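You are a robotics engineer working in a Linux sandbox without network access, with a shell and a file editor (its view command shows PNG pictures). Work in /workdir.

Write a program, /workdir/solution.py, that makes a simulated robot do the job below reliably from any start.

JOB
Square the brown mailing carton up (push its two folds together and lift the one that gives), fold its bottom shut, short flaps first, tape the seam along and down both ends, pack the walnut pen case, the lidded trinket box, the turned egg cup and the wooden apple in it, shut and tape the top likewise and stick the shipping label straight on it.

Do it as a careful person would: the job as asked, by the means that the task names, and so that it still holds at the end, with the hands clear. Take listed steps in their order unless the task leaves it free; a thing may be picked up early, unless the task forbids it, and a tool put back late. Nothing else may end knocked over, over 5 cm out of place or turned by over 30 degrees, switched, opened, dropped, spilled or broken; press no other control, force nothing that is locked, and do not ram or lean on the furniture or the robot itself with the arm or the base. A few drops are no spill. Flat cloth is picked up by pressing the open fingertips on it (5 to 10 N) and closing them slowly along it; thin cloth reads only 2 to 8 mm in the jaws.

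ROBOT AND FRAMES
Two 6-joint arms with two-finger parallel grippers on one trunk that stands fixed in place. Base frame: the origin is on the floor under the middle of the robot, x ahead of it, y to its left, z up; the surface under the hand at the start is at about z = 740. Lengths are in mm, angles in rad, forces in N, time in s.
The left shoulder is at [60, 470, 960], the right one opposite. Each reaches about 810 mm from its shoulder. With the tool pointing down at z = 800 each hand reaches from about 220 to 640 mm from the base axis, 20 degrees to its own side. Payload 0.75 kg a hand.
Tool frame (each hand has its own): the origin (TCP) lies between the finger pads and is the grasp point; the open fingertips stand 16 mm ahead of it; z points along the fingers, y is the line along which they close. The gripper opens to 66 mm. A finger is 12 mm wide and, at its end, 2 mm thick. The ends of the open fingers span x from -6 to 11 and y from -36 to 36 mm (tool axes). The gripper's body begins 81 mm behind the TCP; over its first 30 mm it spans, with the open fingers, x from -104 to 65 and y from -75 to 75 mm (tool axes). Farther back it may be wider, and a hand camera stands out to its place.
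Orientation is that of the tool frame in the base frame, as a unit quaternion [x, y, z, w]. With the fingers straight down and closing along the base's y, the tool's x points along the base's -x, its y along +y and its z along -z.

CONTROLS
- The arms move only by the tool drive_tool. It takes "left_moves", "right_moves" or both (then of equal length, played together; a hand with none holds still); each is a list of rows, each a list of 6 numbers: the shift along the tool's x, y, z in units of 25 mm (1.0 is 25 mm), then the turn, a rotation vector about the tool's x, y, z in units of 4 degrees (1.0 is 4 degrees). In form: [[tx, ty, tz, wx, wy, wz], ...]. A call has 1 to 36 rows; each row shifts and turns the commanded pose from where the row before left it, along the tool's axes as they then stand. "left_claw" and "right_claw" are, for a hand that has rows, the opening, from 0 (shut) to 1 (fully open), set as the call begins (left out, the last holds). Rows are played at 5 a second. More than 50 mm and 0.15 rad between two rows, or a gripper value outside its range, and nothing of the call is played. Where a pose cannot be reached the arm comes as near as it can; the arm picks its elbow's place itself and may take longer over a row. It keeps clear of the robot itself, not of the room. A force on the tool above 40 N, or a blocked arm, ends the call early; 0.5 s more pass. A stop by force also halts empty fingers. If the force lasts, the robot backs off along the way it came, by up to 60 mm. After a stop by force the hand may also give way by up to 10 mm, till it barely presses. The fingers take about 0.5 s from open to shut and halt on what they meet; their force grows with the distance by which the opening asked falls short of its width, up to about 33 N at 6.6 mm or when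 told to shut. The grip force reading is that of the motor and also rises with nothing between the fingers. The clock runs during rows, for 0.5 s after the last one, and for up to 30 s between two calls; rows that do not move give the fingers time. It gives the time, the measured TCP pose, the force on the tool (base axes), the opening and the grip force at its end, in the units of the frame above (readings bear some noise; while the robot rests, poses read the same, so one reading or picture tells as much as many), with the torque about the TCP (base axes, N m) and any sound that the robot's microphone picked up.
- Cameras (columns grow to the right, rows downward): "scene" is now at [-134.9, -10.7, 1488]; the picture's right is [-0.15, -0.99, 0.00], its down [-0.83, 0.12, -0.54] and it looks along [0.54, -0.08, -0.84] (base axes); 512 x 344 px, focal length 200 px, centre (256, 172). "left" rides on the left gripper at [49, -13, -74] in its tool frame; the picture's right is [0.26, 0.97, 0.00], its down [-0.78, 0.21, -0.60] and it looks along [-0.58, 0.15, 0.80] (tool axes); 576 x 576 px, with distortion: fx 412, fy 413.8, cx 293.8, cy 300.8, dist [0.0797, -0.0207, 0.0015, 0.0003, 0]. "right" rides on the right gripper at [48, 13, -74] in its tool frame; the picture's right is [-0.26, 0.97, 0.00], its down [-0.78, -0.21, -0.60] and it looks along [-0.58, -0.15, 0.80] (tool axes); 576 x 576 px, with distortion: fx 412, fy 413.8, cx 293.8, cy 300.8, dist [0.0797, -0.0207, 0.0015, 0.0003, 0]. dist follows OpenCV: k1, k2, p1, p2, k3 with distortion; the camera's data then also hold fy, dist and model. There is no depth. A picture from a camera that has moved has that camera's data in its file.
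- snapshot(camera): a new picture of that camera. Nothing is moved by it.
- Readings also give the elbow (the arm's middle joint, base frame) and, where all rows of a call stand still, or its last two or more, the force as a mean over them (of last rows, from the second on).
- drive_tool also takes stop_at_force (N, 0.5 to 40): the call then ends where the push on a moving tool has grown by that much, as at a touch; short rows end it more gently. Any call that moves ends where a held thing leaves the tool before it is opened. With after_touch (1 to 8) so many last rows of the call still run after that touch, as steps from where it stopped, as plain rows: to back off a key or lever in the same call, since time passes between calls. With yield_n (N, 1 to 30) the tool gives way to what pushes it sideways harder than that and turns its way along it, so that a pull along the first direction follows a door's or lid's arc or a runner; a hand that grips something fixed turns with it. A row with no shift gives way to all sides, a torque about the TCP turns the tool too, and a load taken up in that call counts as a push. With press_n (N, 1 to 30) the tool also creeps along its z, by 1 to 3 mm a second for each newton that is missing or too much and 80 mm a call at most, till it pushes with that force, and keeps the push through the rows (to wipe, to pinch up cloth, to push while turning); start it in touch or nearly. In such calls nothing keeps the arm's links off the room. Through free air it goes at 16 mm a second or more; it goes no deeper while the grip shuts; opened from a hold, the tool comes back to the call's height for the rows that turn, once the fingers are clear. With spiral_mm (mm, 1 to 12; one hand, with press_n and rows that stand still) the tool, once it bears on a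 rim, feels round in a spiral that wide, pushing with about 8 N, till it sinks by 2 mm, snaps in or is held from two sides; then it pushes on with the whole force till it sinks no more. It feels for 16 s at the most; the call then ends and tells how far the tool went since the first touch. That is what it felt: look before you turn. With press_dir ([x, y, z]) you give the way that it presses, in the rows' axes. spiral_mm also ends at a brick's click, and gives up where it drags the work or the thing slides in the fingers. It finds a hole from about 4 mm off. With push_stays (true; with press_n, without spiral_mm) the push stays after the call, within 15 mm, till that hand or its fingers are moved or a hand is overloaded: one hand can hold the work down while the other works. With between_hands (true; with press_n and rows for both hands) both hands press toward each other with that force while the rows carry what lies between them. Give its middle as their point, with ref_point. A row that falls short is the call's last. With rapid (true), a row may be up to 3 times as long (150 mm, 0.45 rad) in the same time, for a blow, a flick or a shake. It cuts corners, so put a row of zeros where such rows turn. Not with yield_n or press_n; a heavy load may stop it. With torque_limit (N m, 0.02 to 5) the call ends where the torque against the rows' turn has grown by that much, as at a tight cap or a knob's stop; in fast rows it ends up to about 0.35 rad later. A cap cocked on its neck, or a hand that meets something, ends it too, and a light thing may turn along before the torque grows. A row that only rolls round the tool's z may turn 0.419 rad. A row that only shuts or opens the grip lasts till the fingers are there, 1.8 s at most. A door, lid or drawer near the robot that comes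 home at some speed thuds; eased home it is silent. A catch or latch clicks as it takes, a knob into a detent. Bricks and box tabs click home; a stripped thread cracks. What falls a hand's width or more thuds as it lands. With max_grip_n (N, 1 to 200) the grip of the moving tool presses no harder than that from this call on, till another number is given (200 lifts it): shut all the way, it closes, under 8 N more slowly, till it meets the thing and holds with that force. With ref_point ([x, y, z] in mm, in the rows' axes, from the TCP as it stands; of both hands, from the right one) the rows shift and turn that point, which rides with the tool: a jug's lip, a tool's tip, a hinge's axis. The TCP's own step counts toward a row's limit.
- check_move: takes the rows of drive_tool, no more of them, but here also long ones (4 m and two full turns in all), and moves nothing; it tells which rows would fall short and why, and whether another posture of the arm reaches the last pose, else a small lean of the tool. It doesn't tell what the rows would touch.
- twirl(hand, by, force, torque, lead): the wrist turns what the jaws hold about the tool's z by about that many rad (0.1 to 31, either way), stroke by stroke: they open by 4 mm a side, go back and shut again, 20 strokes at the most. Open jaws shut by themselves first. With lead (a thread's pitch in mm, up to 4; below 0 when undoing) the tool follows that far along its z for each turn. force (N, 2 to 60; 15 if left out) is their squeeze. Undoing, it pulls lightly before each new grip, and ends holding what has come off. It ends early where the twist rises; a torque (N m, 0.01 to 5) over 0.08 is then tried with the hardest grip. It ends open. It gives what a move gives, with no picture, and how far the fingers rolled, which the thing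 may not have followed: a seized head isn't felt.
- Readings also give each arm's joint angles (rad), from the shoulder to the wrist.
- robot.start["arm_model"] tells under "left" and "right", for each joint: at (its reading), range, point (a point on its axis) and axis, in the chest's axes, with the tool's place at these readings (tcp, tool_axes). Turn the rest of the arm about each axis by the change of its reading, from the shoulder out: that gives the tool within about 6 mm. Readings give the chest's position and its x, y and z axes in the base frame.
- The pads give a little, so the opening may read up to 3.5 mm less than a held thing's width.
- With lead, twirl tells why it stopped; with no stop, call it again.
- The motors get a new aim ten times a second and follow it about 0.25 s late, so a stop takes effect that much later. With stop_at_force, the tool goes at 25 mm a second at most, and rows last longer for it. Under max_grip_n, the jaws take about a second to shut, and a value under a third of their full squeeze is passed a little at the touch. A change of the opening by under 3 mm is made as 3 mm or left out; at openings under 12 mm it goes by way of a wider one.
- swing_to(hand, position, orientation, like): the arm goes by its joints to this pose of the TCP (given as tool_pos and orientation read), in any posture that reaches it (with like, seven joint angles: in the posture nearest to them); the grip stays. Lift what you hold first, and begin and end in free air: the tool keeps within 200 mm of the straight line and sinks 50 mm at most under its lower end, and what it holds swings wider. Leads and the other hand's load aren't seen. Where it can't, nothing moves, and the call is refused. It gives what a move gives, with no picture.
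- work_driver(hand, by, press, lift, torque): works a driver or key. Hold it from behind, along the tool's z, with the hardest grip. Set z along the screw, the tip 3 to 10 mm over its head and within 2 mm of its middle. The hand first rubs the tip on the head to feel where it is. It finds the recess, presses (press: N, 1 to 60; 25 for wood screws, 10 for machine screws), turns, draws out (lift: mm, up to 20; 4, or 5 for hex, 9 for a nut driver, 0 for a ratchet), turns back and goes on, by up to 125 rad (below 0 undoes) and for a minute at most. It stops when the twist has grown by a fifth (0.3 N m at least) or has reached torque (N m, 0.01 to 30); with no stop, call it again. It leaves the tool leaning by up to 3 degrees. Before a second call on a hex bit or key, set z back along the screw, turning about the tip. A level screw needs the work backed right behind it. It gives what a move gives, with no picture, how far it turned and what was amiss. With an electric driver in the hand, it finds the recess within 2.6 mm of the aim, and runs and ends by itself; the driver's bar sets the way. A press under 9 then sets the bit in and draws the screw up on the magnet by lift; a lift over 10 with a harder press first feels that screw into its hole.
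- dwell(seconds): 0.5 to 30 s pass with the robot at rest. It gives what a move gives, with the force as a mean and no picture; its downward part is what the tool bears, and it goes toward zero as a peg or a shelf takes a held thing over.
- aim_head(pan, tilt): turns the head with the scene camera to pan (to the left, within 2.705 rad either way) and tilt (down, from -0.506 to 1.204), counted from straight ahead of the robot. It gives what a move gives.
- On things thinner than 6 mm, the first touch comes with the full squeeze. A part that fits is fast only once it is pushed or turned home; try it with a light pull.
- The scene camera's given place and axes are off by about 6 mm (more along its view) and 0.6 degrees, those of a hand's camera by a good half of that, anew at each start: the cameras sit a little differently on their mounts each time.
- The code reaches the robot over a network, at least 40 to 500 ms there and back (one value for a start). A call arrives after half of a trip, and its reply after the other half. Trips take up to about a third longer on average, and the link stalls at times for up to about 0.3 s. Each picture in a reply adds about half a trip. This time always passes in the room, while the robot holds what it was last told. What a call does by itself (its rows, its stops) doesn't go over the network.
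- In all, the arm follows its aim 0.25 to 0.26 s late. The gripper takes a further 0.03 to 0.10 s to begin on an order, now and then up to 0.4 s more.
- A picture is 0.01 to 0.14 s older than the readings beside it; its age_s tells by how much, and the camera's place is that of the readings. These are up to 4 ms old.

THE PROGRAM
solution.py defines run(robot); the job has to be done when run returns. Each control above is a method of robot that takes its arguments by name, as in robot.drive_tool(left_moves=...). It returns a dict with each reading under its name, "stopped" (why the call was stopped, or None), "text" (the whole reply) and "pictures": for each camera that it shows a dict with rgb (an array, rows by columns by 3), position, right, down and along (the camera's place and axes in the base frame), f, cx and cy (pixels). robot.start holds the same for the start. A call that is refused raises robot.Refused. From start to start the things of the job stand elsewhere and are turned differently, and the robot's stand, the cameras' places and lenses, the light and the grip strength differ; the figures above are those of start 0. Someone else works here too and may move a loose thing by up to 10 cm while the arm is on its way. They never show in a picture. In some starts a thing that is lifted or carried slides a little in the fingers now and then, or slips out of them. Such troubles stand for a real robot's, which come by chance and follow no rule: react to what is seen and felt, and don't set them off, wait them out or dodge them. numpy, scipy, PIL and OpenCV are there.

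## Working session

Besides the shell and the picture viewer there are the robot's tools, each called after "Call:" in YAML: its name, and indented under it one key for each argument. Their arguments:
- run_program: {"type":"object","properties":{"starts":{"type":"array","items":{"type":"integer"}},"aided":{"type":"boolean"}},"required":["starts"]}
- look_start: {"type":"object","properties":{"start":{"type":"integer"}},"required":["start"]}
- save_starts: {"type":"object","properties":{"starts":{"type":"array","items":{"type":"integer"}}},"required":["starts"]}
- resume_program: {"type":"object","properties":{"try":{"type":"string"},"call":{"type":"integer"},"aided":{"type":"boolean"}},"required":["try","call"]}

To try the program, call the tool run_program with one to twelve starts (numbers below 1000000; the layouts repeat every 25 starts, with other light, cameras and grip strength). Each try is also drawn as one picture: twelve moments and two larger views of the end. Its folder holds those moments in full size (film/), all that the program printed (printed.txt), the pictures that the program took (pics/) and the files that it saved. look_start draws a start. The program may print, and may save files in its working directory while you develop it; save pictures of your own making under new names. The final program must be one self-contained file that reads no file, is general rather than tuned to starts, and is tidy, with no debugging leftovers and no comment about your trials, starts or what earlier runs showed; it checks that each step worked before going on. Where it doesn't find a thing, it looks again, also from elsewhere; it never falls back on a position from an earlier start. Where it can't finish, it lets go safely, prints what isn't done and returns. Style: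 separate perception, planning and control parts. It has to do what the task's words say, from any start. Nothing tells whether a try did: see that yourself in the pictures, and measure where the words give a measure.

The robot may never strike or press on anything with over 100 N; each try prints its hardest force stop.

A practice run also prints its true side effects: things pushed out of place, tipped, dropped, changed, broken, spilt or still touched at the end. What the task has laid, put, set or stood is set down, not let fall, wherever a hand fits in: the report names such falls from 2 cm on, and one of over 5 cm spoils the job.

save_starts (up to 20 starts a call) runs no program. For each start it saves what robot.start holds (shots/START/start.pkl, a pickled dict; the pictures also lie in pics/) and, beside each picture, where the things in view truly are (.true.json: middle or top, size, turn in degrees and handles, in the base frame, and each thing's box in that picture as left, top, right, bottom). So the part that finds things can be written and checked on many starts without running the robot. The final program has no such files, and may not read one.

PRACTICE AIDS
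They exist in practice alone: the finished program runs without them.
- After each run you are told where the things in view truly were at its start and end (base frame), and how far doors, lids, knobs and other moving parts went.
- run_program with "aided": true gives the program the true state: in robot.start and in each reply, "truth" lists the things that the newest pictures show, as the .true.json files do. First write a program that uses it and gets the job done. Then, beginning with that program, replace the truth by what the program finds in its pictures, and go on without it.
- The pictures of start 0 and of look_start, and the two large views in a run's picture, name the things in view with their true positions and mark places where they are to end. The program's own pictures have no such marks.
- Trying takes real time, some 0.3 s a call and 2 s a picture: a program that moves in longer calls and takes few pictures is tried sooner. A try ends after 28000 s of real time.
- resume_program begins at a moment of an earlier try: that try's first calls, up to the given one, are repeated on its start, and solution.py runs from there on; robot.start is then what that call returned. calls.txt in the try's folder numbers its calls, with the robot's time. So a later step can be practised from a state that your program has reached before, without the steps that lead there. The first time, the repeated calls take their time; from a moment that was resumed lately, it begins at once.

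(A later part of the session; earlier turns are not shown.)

```bash
cd /workdir && wc -l src/* ex/* tools/*
```

```text
   117 src/10_geometry.py
   104 src/20_arm.py
   152 src/25_things.py
   196 src/30_camera.py
   116 src/32_calibration.py
    92 src/34_finding.py
    91 src/40_paths.py
   150 src/42_routes.py
   206 src/50_control.py
   264 ex/dev.py
    28 ex/e1.py
    30 ex/e10.py
    20 ex/e11.py
    27 ex/e12.py
    25 ex/e13.py
    21 ex/e14.py
    19 ex/e15.py
    13 ex/e16.py
    11 ex/e17.py
    23 ex/e18.py
    21 ex/e19.py
    41 ex/e2.py
    19 ex/e20.py
    28 ex/e21.py
    25 ex/e22.py
    21 ex/e23.py
    15 ex/e24.py
    55 ex/e25.py
    23 ex/e3.py
    12 ex/e4.py
    29 ex/e5.py
    25 ex/e6.py
    22 ex/e7.py
    17 ex/e8.py
    13 ex/e9.py
    49 ex/kin.py
    51 ex/lib0.py
    74 ex/vis.py
     5 tools/build.sh
     2 tools/last.sh
    25 tools/lay.py
    55 tools/mock.py
    16 tools/mont.py
    23 tools/off.py
    20 tools/tv.py
    12 tools/vm.py
  2403 total
```

```bash
cd /workdir && cat src/10_geometry.py src/20_arm.py src/25_things.py
```

```text
"""Sets up a flat mailing carton, packs it, tapes it and labels it with two light arms.

Parts, in this order: geometry, arm model, perception, planning, control, the job.
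Lengths are in mm and angles in rad unless a name says degrees.
"""
import itertools

import cv2
import numpy as np
from scipy.optimize import least_squares
from scipy.spatial.transform import Rotation

# ======================================================================================
# Geometry
# ======================================================================================

X, Y, Z = np.eye(3)
TABLE = 740.0
DEG = np.pi / 180


class Failed(Exception):
    """A step could not be done, or its check did not pass."""


def unit(v):
    v = np.asarray(v, float)
    return v / np.linalg.norm(v)


def rx(a):
    c, s = np.cos(a), np.sin(a)
    return np.array([[1, 0, 0], [0, c, -s], [0, s, c]])


def ry(a):
    c, s = np.cos(a), np.sin(a)
    return np.array([[c, 0, s], [0, 1, 0], [-s, 0, c]])


def rz(a):
    c, s = np.cos(a), np.sin(a)
    return np.array([[c, -s, 0], [s, c, 0], [0, 0, 1]])


def turn(vector):
    return cv2.Rodrigues(np.asarray(vector, float))[0]


def turn_vector(matrix):
    return Rotation.from_matrix(matrix).as_rotvec()


def wrap(angle, period=2 * np.pi):
    return (angle + period / 2) % period - period / 2


def axes(z, x):
    """The rotation whose z axis is z and whose x axis is as near to x as can be."""
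    z = unit(z)
    x = unit(x - z * np.dot(x, z))
    return np.column_stack([x, np.cross(z, x), z])


class Pose:
    """A place p and a rotation R. pose @ other chains poses, pose(points) maps points."""

    def __init__(self, p=(0, 0, 0), R=np.eye(3)):
        self.p = np.array(p, float)
        self.R = np.array(R, float)

    def __matmul__(self, other):
        return Pose(self.p + self.R @ other.p, self.R @ other.R)

    def __call__(self, points):
        return np.asarray(points, float) @ self.R.T + self.p

    def inverse(self):
        return Pose(-self.R.T @ self.p, self.R.T)

    def shifted(self, shift):
        return Pose(self.p + shift, self.R)

    def backed(self, distance):
        """The pose drawn back along its own z axis."""
        return self.shifted(-distance * self.R[:, 2])

    def turned(self, vector, about):
        R = turn(vector)
        return Pose(about + R @ (self.p - about), R @ self.R)

    def toward(self, other, share):
        return Pose(self.p + (other.p - self.p) * share,
                    self.R @ turn(turn_vector(self.R.T @ other.R) * share))

    def apart(self, other):
        """Distance and angle to another pose."""
        cosine = (np.sum(self.R * other.R) - 1) / 2
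        return np.linalg.norm(other.p - self.p), np.arccos(np.clip(cosine, -1, 1))

    @property
    def yaw(self):
        return np.arctan2(self.R[1, 0], self.R[0, 0])


def on_table(x, y, yaw=0.0):
    return Pose([x, y, TABLE], rz(yaw))


CORNER_SIGNS = np.array(list(itertools.product((-1.0, 1.0), repeat=3)))
BOX_EDGES = [(i, j) for i in range(8) for j in range(i + 1, 8) if i ^ j in (1, 2, 4)]


def box_corners(pose, size):
    return pose(CORNER_SIGNS * np.asarray(size) / 2)


# ======================================================================================
# Arm model
# ======================================================================================

HANDS = ("left", "right")
JOINT_RANGE = np.array([[-3.054, 3.054], [-1.815, 1.221], [0.035, 3.106],
                        [-3.054, 3.054], [-1.832, 2.199], [-3.054, 3.054]])
JOINT_STIFFNESS = np.array([70.0, 450.0, 400.0, 60.0, 120.0, 14.0])    # N m / rad
UPPER_ARM = np.array([60.0, 0.0, 300.0])
FOREARM = 300.0
WRIST_TO_TCP = 199.7
FINGERTIP = 16.0
FULL_GAP = 66.0
TOOL_AXES = ry(np.pi / 2)
CAMERA_MOUNT = {"left": Pose([48.6, -13, -74.2], turn(np.array([-31.17, -23.98, 72.42]) * DEG)),
                "right": Pose([48.6, 13, -74.2], turn(np.array([-25.65, -33.32, 100.8]) * DEG))}


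class Arm:
    """Kinematics of one arm, with the errors of its joint readings and camera mount."""

    def __init__(self, name):
        self.name = name
        self.side = 1.0 if name == "right" else -1.0
        self.shoulder = np.array([60.0, -470.0 * self.side, 960.0])
        self.errors = np.zeros(12)    # six joint offsets, then the camera's shift and turn

    @property
    def offsets(self):
        return self.errors[:6]

    @property
    def mount(self):
        nominal = CAMERA_MOUNT[self.name]
        return Pose(nominal.p + self.errors[6:9], turn(self.errors[9:]) @ nominal.R)

    def chain(self, q):
        """The tool's pose, and a point on and the direction of each joint's axis."""
        s = self.side
        waist = rz(s * q[0])
        elbow = self.shoulder + waist @ ry(q[1]) @ UPPER_ARM
        fore = waist @ ry(q[1] + q[2] - np.pi / 2)
        wrist = elbow + FOREARM * fore[:, 0]
        hand = fore @ rx(s * q[3]) @ ry(q[4])
        tool = Pose(wrist + WRIST_TO_TCP * hand[:, 0], hand @ rx(s * q[5]) @ TOOL_AXES)
        points = np.array([self.shoulder, self.shoulder, elbow, wrist, wrist, wrist])
        directions = np.array([s * Z, waist[:, 1], waist[:, 1], s * fore[:, 0], hand[:, 1],
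                               s * hand[:, 0]])
        return tool, points, directions

    def tool(self, q):
        return self.chain(q)[0]

    def joints(self, pose, near=None):
        """Joint angles for a tool pose (None if too far), nearest to the given ones."""
        s = self.side
        wrist = pose.p - WRIST_TO_TCP * pose.R[:, 2] - self.shoulder
        out, upper = np.hypot(wrist[0], wrist[1]), np.linalg.norm(UPPER_ARM)
        cosine = (wrist @ wrist - upper ** 2 - FOREARM ** 2) / (2 * upper * FOREARM)
        if abs(cosine) > 1:
            return None
        bend, crook = np.arccos(cosine), np.arctan2(UPPER_ARM[0], UPPER_ARM[2])
        waist = np.arctan2(wrist[1], wrist[0])
        lift = (np.arctan2(out, wrist[2]) - crook
                - np.arctan2(FOREARM * np.sin(bend), upper + FOREARM * cosine))
        M = (rz(waist) @ ry(lift + bend + crook - np.pi / 2)).T @ pose.R @ TOOL_AXES.T
        options = [np.array([s * waist, lift, bend + crook,
                             s * np.arctan2(k * M[1, 0], -k * M[2, 0]),
                             k * np.arccos(np.clip(M[0, 0], -1, 1)),
                             s * np.arctan2(k * M[0, 1], k * M[0, 2])]) for k in (1, -1)]
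        if near is None:
            return options[0]
        return min(options, key=lambda q: np.abs(q - near)[3:].sum())

    def spare(self, q):
        """How far the joints are from their limits and from the stretched arm."""
        if q is None:
            return -1.0
        motor = q - self.offsets
        return min(np.min(motor - JOINT_RANGE[:, 0]), np.min(JOINT_RANGE[:, 1] - motor),
                   (motor[2] - 0.35) / 2)

    def torques(self, q, force, point):
        """Joint torques (N m) that go with a force at a point."""
        _, points, directions = self.chain(q)
        return np.sum(np.cross(point - points, force) * directions, axis=1) / 1000

    def stiffness(self, q, point):
        """The matrix that gives the force (N) that shifts a point on the tool (mm)."""
        _, points, directions = self.chain(q)
        J = np.cross(directions, point - points)
        return np.linalg.inv(J.T @ (J / JOINT_STIFFNESS[:, None]) / 1000)

    def friction_lag(self, q, sense):
        """By how much the joints rest off their command after moving in the given sense."""
        tool, points, _ = self.chain(q)
        outward = rz(self.side * q[0])[:, 0]
        reach = (np.array([points[2], points[3], tool.p]) - self.shoulder) @ outward / 1000
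        load = reach @ [8.3, 8.9, 3.6]
        middle = np.array([0, 0.07 * load, 0.0, 0, 0.1, 0])
        half = np.array([0.15, 0.25 + 0.08 * abs(load), 0.48, 0.25, 0.2, 0.15])
        return (middle - half * sense) * DEG


# ======================================================================================
# Models of the things
# ======================================================================================

LONG, SHORT, HEIGHT, FLAP, CARD = 210.0, 140.0, 101.0, 71.0, 3.4
SQUARE = np.pi / 2


class Block:
    """A box-shaped solid: its middle's pose, its size and the radius of its upright edges."""

    def __init__(self, pose, size, rounding=0.0):
        self.pose, self.size, self.rounding = pose, np.array(size, float), rounding

    @property
    def corners(self):
        return box_corners(self.pose, self.size)

    def placed(self, pose):
        return Block(pose @ self.pose, self.size, self.rounding)


def block(low, high, rounding=0.0):
    low, high = np.array(low, float), np.array(high, float)
    return Block(Pose((low + high) / 2), high - low, rounding)


class Carton:
    """The carton. Its frame lies in the tube's middle, x along the long walls and z toward the
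    end that is worked on. Walls 0 to 3 face -y, +x, +y and -x. lean is the short walls' angle
    to x; flaps holds the inward angles of the four flaps at the +z end, then at the other."""

    def __init__(self, pose, lean=SQUARE, flaps=None):
        self.pose, self.lean = pose, lean
        self.flaps = np.zeros((2, 4)) if flaps is None else np.array(flaps, float)

    def placed(self, pose):
        return Carton(pose, self.lean, self.flaps)

    def wall(self, k):
        """The middle of a wall's inner face: x along the wall, y into the carton."""
        middle = (X * LONG / 2 if k % 2 else -rz(self.lean)[:, 0] * SHORT / 2) * (1 if k < 2 else -1)
        return self.pose @ Pose(middle, rz((self.lean if k % 2 else 0) + np.pi * (k // 2)))

    def hinge(self, k, end=0):
        """The middle of a flap's crease: x along it, y into the carton, z out of the tube."""
        return (self.wall(k) @ Pose(R=ry(np.pi * end))
                @ Pose([0, -CARD / 2, HEIGHT / 2 - 3.6 * (k % 2)]))

    def flap(self, k, end=0, angle=None):
        """As hinge, but with z along the flap."""
        return self.hinge(k, end) @ Pose(R=rx(-(self.flaps[end, k] if angle is None else angle)))

    def blocks(self):
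        """Each wall, followed by its two flaps."""
        parts = []
        for k, width in enumerate((LONG, SHORT) * 2):
            tall = HEIGHT / 2 - 3.6 * (k % 2)
            parts.append(block([-width / 2 - 1, -CARD, -tall], [width / 2 + 1, 0, tall])
                         .placed(self.wall(k)))
            sheet = block([2.5 - width / 2, -CARD / 2, 0], [width / 2 - 2.5, CARD / 2, FLAP])
            parts += [sheet.placed(self.flap(k, end)) for end in (0, 1)]
        return parts

    def boxes(self):
        return np.array([part.corners for part in self.blocks()])

    def resting(self):
        """The carton moved up or down onto the table."""
        return self.placed(self.pose.shifted(Z * (TABLE - self.boxes()[..., 2].min())))

    def over(self):
        """The same carton, with the other end as the one that is worked on."""
        return Carton(self.pose @ Pose(R=rx(np.pi)), np.pi - self.lean, self.flaps[::-1, [2, 1, 0, 3]])

    def about(self):
        """The same carton, with its frame turned half round."""
        return Carton(self.pose @ Pose(R=rz(np.pi)), self.lean, self.flaps[:, [2, 3, 0, 1]])


def lying_carton(place, lean, flaps=None):
    """The carton on its front wall, with the bottom as the end that is worked on. place lies
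    under that wall's middle, with x from the left fold to the right one and y to the top."""
    middle = [np.cos(lean) * SHORT / 2, 0, np.sin(lean) * SHORT / 2 + CARD]
    return Carton(place @ Pose(middle, rx(np.pi / 2)), lean, flaps)


def flat_carton(pose):
    """The boxes of the flat carton. Its x runs from the left fold to the right one, its y to
    the top flaps, and its origin lies under the middle of the lower long wall."""
    low, high, layer = CARD / 2, CARD / 2 + SHORT * np.sin(2 * DEG), 3.3
    left, right = -LONG / 2, LONG / 2 + SHORT
    boxes = []
    for x0, z0, x1, z1 in ((left, low, left + LONG, low), (left + LONG, low, right, high),
                           (right - LONG, high + layer, right, high + layer),
                           (left, low + layer, left + SHORT, high + layer)):
        wall = pose @ Pose([(x0 + x1) / 2, 0, (z0 + z1) / 2], ry(-np.arctan2(z1 - z0, x1 - x0)))
        hinge = HEIGHT / 2 - (0 if x1 - x0 > SHORT + 1 else 3.6)
        boxes.append(box_corners(wall, [x1 - x0 + 2, HEIGHT, CARD]))
        for end in (-1, 1):
            flap = wall @ Pose([0, end * (hinge + FLAP / 2), 0])
            boxes.append(box_corners(flap, [x1 - x0 - 5, FLAP + 0.6, CARD]))
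    return np.array(boxes)


FLAT_BLOCK = block([-106, -122, 0], [246, 122, 12])
FLAT_MIDDLE = np.array([SHORT / 2, 0, 5])


def lathe(profile, x=0.0, y=0.0):
    """Points on a round solid, from (radius, height) pairs."""
    angles = np.arange(20) * np.pi / 10
    return np.array([[x + r * np.cos(a), y + r * np.sin(a), z] for r, z in profile for a in angles])


class Thing:
    """A loose thing, in a frame that lies on the table under its middle: the blocks that it
    fills, and what it looks like as {colour: convex solids}. symmetry is the least turn that
    leaves it the same (0 if round), grip the height above its foot for the fingertips."""

    def __init__(self, blocks, looks, symmetry=0.0, grip=0.0):
        self.blocks, self.looks, self.symmetry, self.grip = blocks, looks, symmetry, grip
        self.size = blocks[0].size


def round_item(width, height, colour, profiles, grip):
    return Thing([block([-width / 2, -width / 2, 0], [width / 2, width / 2, height], width / 2)],
                 {colour: [lathe(profile) for profile in profiles]}, grip=grip)


PEN_CASE, LABEL_TOP = block([-72, -20, 0], [72, 20, 26]), 75.0
LABEL = block([-50, -30, LABEL_TOP - 0.2], [50, 30, LABEL_TOP])
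HANDLE = block([-153, -27, 15], [-24, -6, 43])
ROLLER, ROLLER_RADIUS = np.array([141.5, -50.7, 29.0]), 12.0
THINGS = {
    "tape gun": Thing([block([-154, -28, 13], [-20, -5, 45]), block([-19, -46, 0], [91, 64, 56], 54),
                       block([60, -63, 0], [154, -20, 56])],
                      {"red": [HANDLE.corners, lathe([(37, 53)], 36, 9.5)],
                       "tape": [lathe([(54, 5), (54, 53)], 36, 9.5)]}, 2 * np.pi, 13),
    "label": Thing([block([-27, -61, 0], [94, 61, LABEL_TOP]), LABEL], {"white": [LABEL.corners]}, 2 * np.pi),
    "trinket box": round_item(52, 43, "purple", [[(25, 0), (26, 27), (23, 34), (4, 43)]], 16),
    "apple": round_item(54, 41, "orange", [[(13, 0), (23, 7), (27, 19), (24, 31), (15, 38)]], 13),
    "pen case": Thing([PEN_CASE], {"walnut": [PEN_CASE.corners]}, np.pi, 9),
    "egg cup": round_item(44, 42, "pale", [[(19, 0), (19, 4), (8, 14)], [(8, 12), (18, 24), (22, 42)]], 24)}
ITEMS = ("pen case", "apple", "egg cup", "trinket box")

# The table, the robot's own platform, and the board with the instructions.
FIXTURES = [block([-400, -1500, 600], [1500, 1500, TABLE]),
            block([-400, -800, 770], [190, 800, 828]),
            block([740, -700, TABLE], [1000, 700, 1050])]
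```

```bash
cd /workdir && cat src/30_camera.py src/32_calibration.py src/34_finding.py
```

```text
# ======================================================================================
# Perception: cameras and outlines
# ======================================================================================


class View:
    """A picture with the pose of its camera (x right, y down, z along the view). gains balance
    the camera's colours; hidden marks the pixels that aren't to be trusted."""

    def __init__(self, picture, hand=None, motor=None, gains=1.0):
        self.rgb = np.asarray(picture["rgb"])
        self.hand, self.motor = hand, motor
        u, _, v = np.linalg.svd(np.column_stack([picture[k] for k in ("right", "down", "along")]))
        self.pose = Pose(picture["position"], u @ v)
        self.focal = np.array([picture["f"], picture.get("fy", picture["f"])], float)
        self.centre = np.array([picture["cx"], picture["cy"]]) - 0.5
        self.dist = np.array(picture.get("dist", np.zeros(5)), float)
        self.size = np.array(self.rgb.shape[1::-1])
        self.hidden = np.zeros(self.rgb.shape[:2], np.uint8)
        self.balance(gains)

    def balance(self, gains):
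        self.smooth = cv2.GaussianBlur((self.rgb * gains).astype(np.float32), (0, 0), 0.7)
        red, green, blue = cv2.split(self.smooth)
        total = red + green + blue + 20
        self.warmth, self.greenness = (red - blue) / total, (green - (red + blue) / 2) / total
        self.brightness = total / 395

    def likeness(self, colour):
        """An image that is positive where the picture has that colour."""
        warm, green, bright = self.warmth, self.greenness, self.brightness
        return {"card": lambda: (warm - 0.075) / 0.1,
                "table": lambda: -(warm + 0.02) / 0.04,
                "red": lambda: np.minimum((-green - 0.07) / 0.08, (warm - 0.14) / 0.1),
                "tape": lambda: np.minimum((warm - 0.24) / 0.08, (green + 0.3) / 0.1),
                "purple": lambda: np.minimum((-green - 0.04) / 0.04, (0.2 - warm) / 0.06),
                "orange": lambda: np.minimum((warm - 0.15) / 0.1, (green + 0.08) / 0.04),
                "walnut": lambda: np.minimum((warm - 0.05) / 0.08, (green + 0.05) / 0.03),
                "pale": lambda: np.minimum.reduce([(warm - 0.06) / 0.05, (0.22 - warm) / 0.05,
                                                   (green + 0.02) / 0.03]),
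                "white": lambda: np.minimum((bright - 1.15) / 0.5, (0.1 - warm) / 0.05)}[colour]()

    def hide(self, balls):
        """Marks what balls (x, y, z, radius) cover as hidden."""
        local = (balls[:, :3] - self.pose.p) @ self.pose.R
        distance = np.linalg.norm(local, axis=1)
        ahead = local[:, 2] > 0.35 * distance
        radii = self.focal[0] * balls[ahead, 3] * distance[ahead] / local[ahead, 2] ** 2 + 2
        for pixel, radius in zip(self.project(balls[ahead, :3]), radii):
            cv2.circle(self.hidden, tuple(np.round(pixel).astype(int).tolist()), int(radius), 1, -1)

    def project(self, points, pose=None):
        pose = pose or self.pose
        local = (np.asarray(points, float) - pose.p) @ pose.R
        xy = np.clip(local[..., :2] / np.maximum(local[..., 2:], 1.0), -3, 3)
        x, y = xy[..., 0], xy[..., 1]
        k1, k2, p1, p2, _ = self.dist
        r = np.minimum(x * x + y * y, 2.0)
        gain = 1 + k1 * r + k2 * r * r
        bent = np.stack([x * gain + 2 * p1 * x * y + p2 * (r + 2 * x * x),
                         y * gain + p1 * (r + 2 * y * y) + 2 * p2 * x * y], axis=-1)
        return bent * self.focal + self.centre

    def rays(self, pixels):
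        pixels = np.asarray(pixels, float)
        flat = ((pixels - self.centre) / self.focal).reshape(-1, 1, 2)
        xy = cv2.undistortPoints(flat, np.eye(3), self.dist).reshape(pixels.shape)
        return np.concatenate([xy, np.ones_like(xy[..., :1])], axis=-1) @ self.pose.R.T

    def at_height(self, pixels, z):
        rays = self.rays(pixels)
        return self.pose.p + rays * ((z - self.pose.p[2]) / rays[..., 2:])

    def holds(self, pixels, margin=0):
        return np.all((pixels >= margin) & (pixels <= self.size - 1 - margin), axis=-1)

    def sample(self, image, pixels):
        pixels = np.asarray(pixels, np.float32)
        grid = pixels.reshape(-1, 1, 2) if pixels.ndim == 2 else pixels
        values = cv2.remap(image, grid, None, cv2.INTER_LINEAR, borderMode=cv2.BORDER_REPLICATE)
        return values[:, 0] if pixels.ndim == 2 else values

    def covered(self, solids):
        """The mask of the pixels that convex solids (arrays of points) cover."""
        ahead = [points for points in solids if np.min((points - self.pose.p) @ self.pose.R[:, 2]) > 20]
        return filled(self.hidden.shape, map(self.project, ahead))

    def from_above(self, image, z, low, high, cell):
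        """The image as it lies on the plane at height z, rows along x, and where it is seen."""
        x, y = np.meshgrid(np.arange(low[0], high[0], cell), np.arange(low[1], high[1], cell),
                           indexing="ij")
        points = np.stack([x, y, np.full_like(x, z)], axis=-1)
        pixels = self.project(points)
        seen = self.holds(pixels) & ((points - self.pose.p) @ self.pose.R[:, 2] > 20)
        return self.sample(image, pixels), seen & (self.sample(self.hidden, pixels) == 0)


def filled(shape, point_sets):
    """A mask with the convex hull of each set of pixels filled."""
    mask = np.zeros(shape, np.uint8)
    for pixels in point_sets:
        cv2.fillConvexPoly(mask, cv2.convexHull(np.round(pixels * 8).astype(np.int32)), 1, shift=3)
    return mask


class Outline:
    """Points on the common outline of convex solids in one view, and where the picture has
    them. Points that are hidden, or that lie in the mask avoid, are left out."""

    def __init__(self, view, solids, avoid=0):
        self.view, corners, rows, middles = view, np.concatenate(solids), [], []
        step, first = 2.5 if view.hand is None else 7.0, 0
        for points in solids:
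            local = (points - view.pose.p) @ view.pose.R
            if local[:, 2].min() > 20:
                flat = (local[:, :2] / local[:, 2:] * view.focal).astype(np.float32)
                hull = cv2.convexHull(flat, returnPoints=False).ravel()
                for i, j in zip(hull, np.roll(hull, 1)):
                    count = min(int(np.linalg.norm(flat[j] - flat[i]) / step + 0.75), 60)
                    rows += [(first + i, first + j, (n + 0.5) / count) for n in range(count)]
                    middles += [points.mean(axis=0)] * count
            first += len(points)
        self.rows = np.array(rows).reshape(-1, 3)
        self.pixels = self.normals = np.zeros((0, 2))
        if rows:
            points = self.points(solids)
            self.pixels = view.project(points)
            ahead = points + 0.01 * np.subtract(*corners[self.rows[:, :2].astype(int).T])
            normals = (view.project(ahead) - self.pixels)[:, ::-1] * [1, -1]
            normals *= np.sign(np.sum((self.pixels - view.project(middles)) * normals, axis=1))[:, None]
            self.normals = normals / (np.linalg.norm(normals, axis=1)[:, None] + 1e-9)
            taken = view.covered([thickened(points) for points in solids]) | view.hidden | avoid
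            free = view.holds(self.pixels, 4)
            for distance in (1.7, 0.6 * step + 1, step + 1):
                free &= view.sample(taken, np.round(self.pixels + distance * self.normals)) == 0
            self.keep(free)
        self.expected = len(self.rows)

    def keep(self, chosen):
        self.rows, self.pixels = self.rows[chosen], self.pixels[chosen]
        self.normals = self.normals[chosen]

    def points(self, solids):
        corners, share = np.concatenate(solids), self.rows[:, 2:]
        first, second = self.rows[:, :2].astype(int).T
        return corners[first] * (1 - share) + corners[second] * share

    def snap(self, image, reach, inside=0.0, outside=0.0):
        """Moves each point to the image's step within reach; drops those that have none."""
        if len(self.rows):
            self.pixels, found = find_steps(self.view, image, self.pixels, self.normals, reach,
                                            inside, outside)
            self.keep(found)
        return self

    def misses(self, solids, camera=None):
        gap = self.view.project(self.points(solids), camera) - self.pixels
        return np.sum(gap * self.normals, axis=1)


def thickened(points):
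    """A box's corners with more points along its edges, which the lens bends."""
    if len(points) != 8:
        return points
    first, second = points[np.array(BOX_EDGES).T]
    return np.concatenate([first + (second - first) * share for share in np.linspace(0, 1, 4)])


def find_steps(view, image, pixels, normals, reach, inside, outside):
    """Along each normal, the steepest fall from above inside to below outside."""
    pace = 0.25 if view.hand is None else 0.5
    steps = np.arange(-reach - 8 * pace, reach + 8.01 * pace, pace)
    values = view.sample(image, pixels[:, None] + steps[None, :, None] * normals[:, None])
    fall = values[:, 6:-10] - values[:, 10:-6]
    score = np.where((values[:, :-16] > inside) & (values[:, 16:] < outside), fall, 0)
    best, each = score.argmax(axis=1), np.arange(len(pixels))
    found = (score[each, best] > 0.15) & (best > 0) & (best < fall.shape[1] - 1)
    best = np.clip(best, 1, fall.shape[1] - 2)
    before, at, after = (fall[each, best + k] for k in (-1, 0, 1))
    fine = np.clip(0.5 * (before - after) / np.minimum(before - 2 * at + after, -1e-6), -1, 1)
    return pixels + normals * (steps[8:-8][best] + pace * fine)[:, None], found


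def robust_fit(misses, start, spread, scale, centre=None, rounds=4):
    """Gauss-Newton fit that discounts misses beyond scale, with a prior of the given spread."""
    x, spread = np.array(start, float), np.asarray(spread, float)
    centre = x.copy() if centre is None else centre
    for _ in range(rounds):
        r = misses(x)
        J = np.column_stack([(misses(x + 1e-3 * step) - r) * 1e3 for step in np.diag(spread)])
        weight = 1 / (1 + (r / scale) ** 2)
        information = J.T @ (J * weight[:, None]) + np.eye(len(x)) * 4
        x -= spread * np.linalg.solve(information, J.T @ (r * weight) + 4 * (x - centre) / spread)
    return x, 2 * spread * np.sqrt(np.diag(np.linalg.inv(information)))


# ======================================================================================
# Perception: the cameras' and the arms' errors, as measured against the flat carton
# ======================================================================================

CARD_COLOUR = np.array([161.0, 127.0, 87.5])


def colour_gains(views, flat):
    """The gains that give the flat carton its known colour in a camera's views."""
    spots = flat([[x, y, 8] for x in range(-80, 221, 20) for y in range(-100, 101, 20)])
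    colours = []
    for view in views:
        pixels = view.project(spots)
        pixels = pixels[view.holds(pixels) & (view.sample(view.hidden, pixels) == 0)]
        if len(pixels):
            colours.append(view.sample(view.rgb.astype(np.float32), pixels))
    return CARD_COLOUR / np.median(np.concatenate(colours), axis=0)


def head_error(view, flat):
    """The head camera's true pose, relative to the one that it is said to have."""
    said, boxes, x = view.pose, flat_carton(flat), np.zeros(6)

    def error(x):
        return Pose(x[:3], turn(x[3:]))

    for reach in (7, 4, 2, 2):
        outline = Outline(view, boxes).snap(view.likeness("card"), reach)
        x, _ = robust_fit(lambda x: outline.misses(boxes, said @ error(x)), x,
                          [5, 5, 6] + [0.6 * DEG] * 3, reach / 4, np.zeros(6))
        view.pose = said @ error(x)
    return error(x)


def lock_on(view, boxes):
    """The boxes' outline in a view whose camera may be off by some degrees, or None."""
    guess = view.pose
    x, spread = np.zeros(6), np.array([15.0] * 3 + [0.06] * 3)

    def camera(x):
        return Pose(guess.p + x[:3], turn(x[3:]) @ guess.R)

    for reach in (70, 50, 30, 15, 8, 4, 3):
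        outline = Outline(view, boxes).snap(view.likeness("card"), reach, -0.15, -1.1)
        if len(outline.rows) < 40:
            break
        x, _ = robust_fit(lambda x: outline.misses(boxes, camera(x)), x, spread, reach / 4,
                          np.zeros(6))
        view.pose = camera(x)
    view.pose = guess
    if len(outline.rows) < 60 or np.median(np.abs(outline.misses(boxes, camera(x)))) > 0.7:
        return None
    return outline


ERROR_SPREAD = np.r_[np.array([1.0, 0.5, 0.5, 3.0, 1.0, 4.0]) * DEG, [4.0] * 3, [0.3 * DEG] * 3]


class Fingertips:
    """The outline of a hand's open fingertips in its own camera, which tells how that is mounted."""

    EDGES = (([-0.8, 33, 16], [8.4, 33, 16]), ([8.4, 33, 16], [15.9, 33, -4]),
             ([-0.8, 32.6, 16], [-7.8, 34.4, -4]))

    def __init__(self, views):
        self.view, self.hand = views[0], views[0].hand
        ends = np.array([np.array(edge) * [1, side, 1] for side in (-1, 1) for edge in self.EDGES])
        shares = np.linspace(0.15, 0.85, 9)[None, :, None]
        self.points = (ends[:, :1] * (1 - shares) + ends[:, 1:] * shares).reshape(-1, 3)
        ahead = self.points + 0.01 * np.repeat(ends[:, 1] - ends[:, 0], 9, axis=0)
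        inner = self.points * [0, 1.1, 1] + [4, 0, -8]
        brightest = np.max([view.smooth.max(axis=2) for view in views], axis=0)
        probe = Arm(self.hand)
        core = self.view.project([[4, -40, -6], [4, 40, -6]], probe.mount)
        level = np.median(self.view.sample(brightest, core))
        dark = np.clip(1 - (brightest - level) / (0.45 * level + 10), -1, 1).astype(np.float32)

        def misses(mount_errors):
            probe.errors[6:] = mount_errors
            return self.misses(probe)

        for reach in (28, 16, 8, 4, 3):
            pixels = self.view.project(self.points, probe.mount)
            along = self.view.project(ahead, probe.mount) - pixels
            normals = along[:, ::-1] * [1, -1] / np.linalg.norm(along, axis=1)[:, None]
            outward = pixels - self.view.project(inner, probe.mount)
            self.normals = normals * np.sign(np.sum(outward * normals, axis=1))[:, None]
            self.pixels, self.found = find_steps(self.view, dark, pixels, self.normals, reach, 0.3, -0.2)
            misses(robust_fit(misses, probe.errors[6:], ERROR_SPREAD[6:], reach / 4, np.zeros(6))[0])

    def misses(self, arm):
        gap = self.view.project(self.points, arm.mount) - self.pixels
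        return np.sum(gap * self.normals, axis=1) * self.found


def calibrate(arms, outlines, fingertips, carton):
    """Fits both arms' errors and the flat carton's pose to outlines from the hand cameras.
    Returns that pose and each outline's median miss in pixels."""

    def each(x):
        arms["left"].errors, arms["right"].errors = x[:12], x[12:24]
        boxes = flat_carton(on_table(*x[24:]))
        return ([o.misses(boxes, camera_pose(arms[o.view.hand], o.view.motor)) for o in outlines]
                + [tips.misses(arms[tips.hand]) for tips in fingertips])

    x = np.r_[arms["left"].errors, arms["right"].errors, carton.p[:2], carton.yaw]
    centre, spread = np.r_[np.zeros(24), x[24:]], np.r_[ERROR_SPREAD, ERROR_SPREAD, 30, 30, 0.1]
    for scale in (30, 4, 1):
        x, _ = robust_fit(lambda x: np.concatenate(each(x)), x, spread, scale, centre, rounds=2)
    return on_table(*x[24:]), [np.median(np.abs(miss)) for miss in each(x)]


def camera_pose(arm, motor):
    return arm.tool(motor + arm.offsets) @ arm.mount


# ======================================================================================
# Perception: finding things
# ======================================================================================

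WORK_AREA = np.array([[120.0, -850.0], [760.0, 520.0]])


def placed_looks(looks, pose):
    return {colour: [pose(points) for points in solids] for colour, solids in looks.items()}


def search(view, looks, guess, yaws, area, avoid=0):
    """The pose, of those that differ from guess by a shift within area and a turn about the
    vertical by one of yaws, at which looks match the picture best; and how well (up to 1)."""
    points = guess(np.concatenate(sum(looks.values(), [])))
    z, extent = points[:, 2].mean(), np.linalg.norm(points - guess.p, axis=1).max()
    cell = np.clip(extent / 30, 2.0, 5.0)
    half = int((1.5 * extent + 20) / cell)
    low, high = np.array(area[0]) - half * cell, np.array(area[1]) + half * cell
    layers = {}
    for colour in looks:
        image = np.clip(2 * view.likeness(colour), -1, 1)
        layer, seen = view.from_above(np.where(avoid, np.float32(0), image), z, low, high, cell)
        layers[colour] = (layer * seen).astype(np.float32)
    rim, best = np.ones((2 * int(9 / cell) + 1,) * 2, np.uint8), (-1.0, guess)
    for yaw in yaws:
        pose, match = Pose(guess.p, rz(yaw) @ guess.R), 0
        for colour, solids in placed_looks(looks, pose).items():
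            rays = [points - view.pose.p for points in solids]
            shadows = [view.pose.p + ray * (z - view.pose.p[2]) / np.minimum(ray[:, 2:], -1) for ray in rays]
            inside = filled((2 * half + 1,) * 2, [(s - guess.p)[:, 1::-1] / cell + half for s in shadows])
            around = cv2.dilate(inside, rim, iterations=2) - cv2.dilate(inside, np.ones((3, 3)))
            kernel = inside / max(inside.sum(), 1) - around / max(around.sum(), 1)
            match = match + cv2.matchTemplate(layers[colour], kernel.astype(np.float32), cv2.TM_CCORR)
        peak = np.unravel_index(match.argmax(), match.shape)
        if match[peak] / 2 / len(looks) > best[0]:
            best = (match[peak] / 2 / len(looks), Pose([*(area[0] + cell * np.array(peak)), guess.p[2]], pose.R))
    return best[1], best[0]


def fit_outlines(views, model, start, spread, slack, others=()):
    """Fits the numbers x, of which model(x) gives looks, to the views. slack (mm) is how far
    the first guess may be off; others are solids whose neighbourhood is left out. Returns x,
    its uncertainty, and the share of the expected outline that was found in place."""
    x, avoid = np.array(start, float), [view.covered(others) for view in views]
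    images = [{colour: view.likeness(colour) for colour in model(x)} for view in views]
    for reach in (slack, slack / 2, slack / 4, 0):
        looks, outlines = model(x), []
        middle = np.concatenate(sum(looks.values(), [])).mean(axis=0)
        for view, image, mask in zip(views, images, avoid):
            pixels = reach * view.focal[0] / np.linalg.norm(middle - view.pose.p) + (4 if view.hand else 1.5)
            noise = max(pixels / 4, 1.5 if view.hand else 0.5)
            outlines += [(Outline(view, solids, mask).snap(image[colour], pixels), colour, noise)
                         for colour, solids in looks.items()]

        def misses(x):
            looks = model(x)
            return np.concatenate([o.misses(looks[colour]) / noise for o, colour, noise in outlines])

        x, error = robust_fit(misses, x, spread, 1.0, np.array(start, float), rounds=3)
    expected = sum(outline.expected for outline, _, _ in outlines)
    return x, error, np.sum(np.abs(misses(x)) < 2) / max(expected, 8)


def near(pose, distance):
    return pose.p[:2] + [[-distance], [distance]]


def find_on_table(views, looks, symmetry, guess=None, others=(), facing=0.0):
    """The pose of something that stands on the table, or None. It is sought near guess, if
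    that is given, else all over the table, turned by at most a right angle from facing."""
    view, step = views[0], 6 * DEG
    if guess is None:
        yaws = np.arange(-SQUARE, SQUARE, step) if symmetry else [0.0]
        guess, area = on_table(450, -150, facing), WORK_AREA
    else:
        yaws = np.arange(-8, 9) * step if symmetry else [0.0]
        area = near(guess, 130)
    avoid = view.covered(others)
    pose, _ = search(view, looks, guess, yaws, area, avoid)
    pose, match = search(view, looks, pose, np.arange(-2, 3) * step / 2 if symmetry else [0.0],
                         near(pose, 20), avoid)
    if match < 0.4:
        return None
    x, error, found = fit_outlines(views, lambda x: placed_looks(looks, on_table(*x)), [*pose.p[:2], pose.yaw],
                                   [15, 15, 0.15 if symmetry else 1e-6], 8, others)
    return on_table(*x) if found > 0.4 and max(error[:2]) < 5 else None


FLAT_LOOKS = {"card": list(flat_carton(Pose()))}
```

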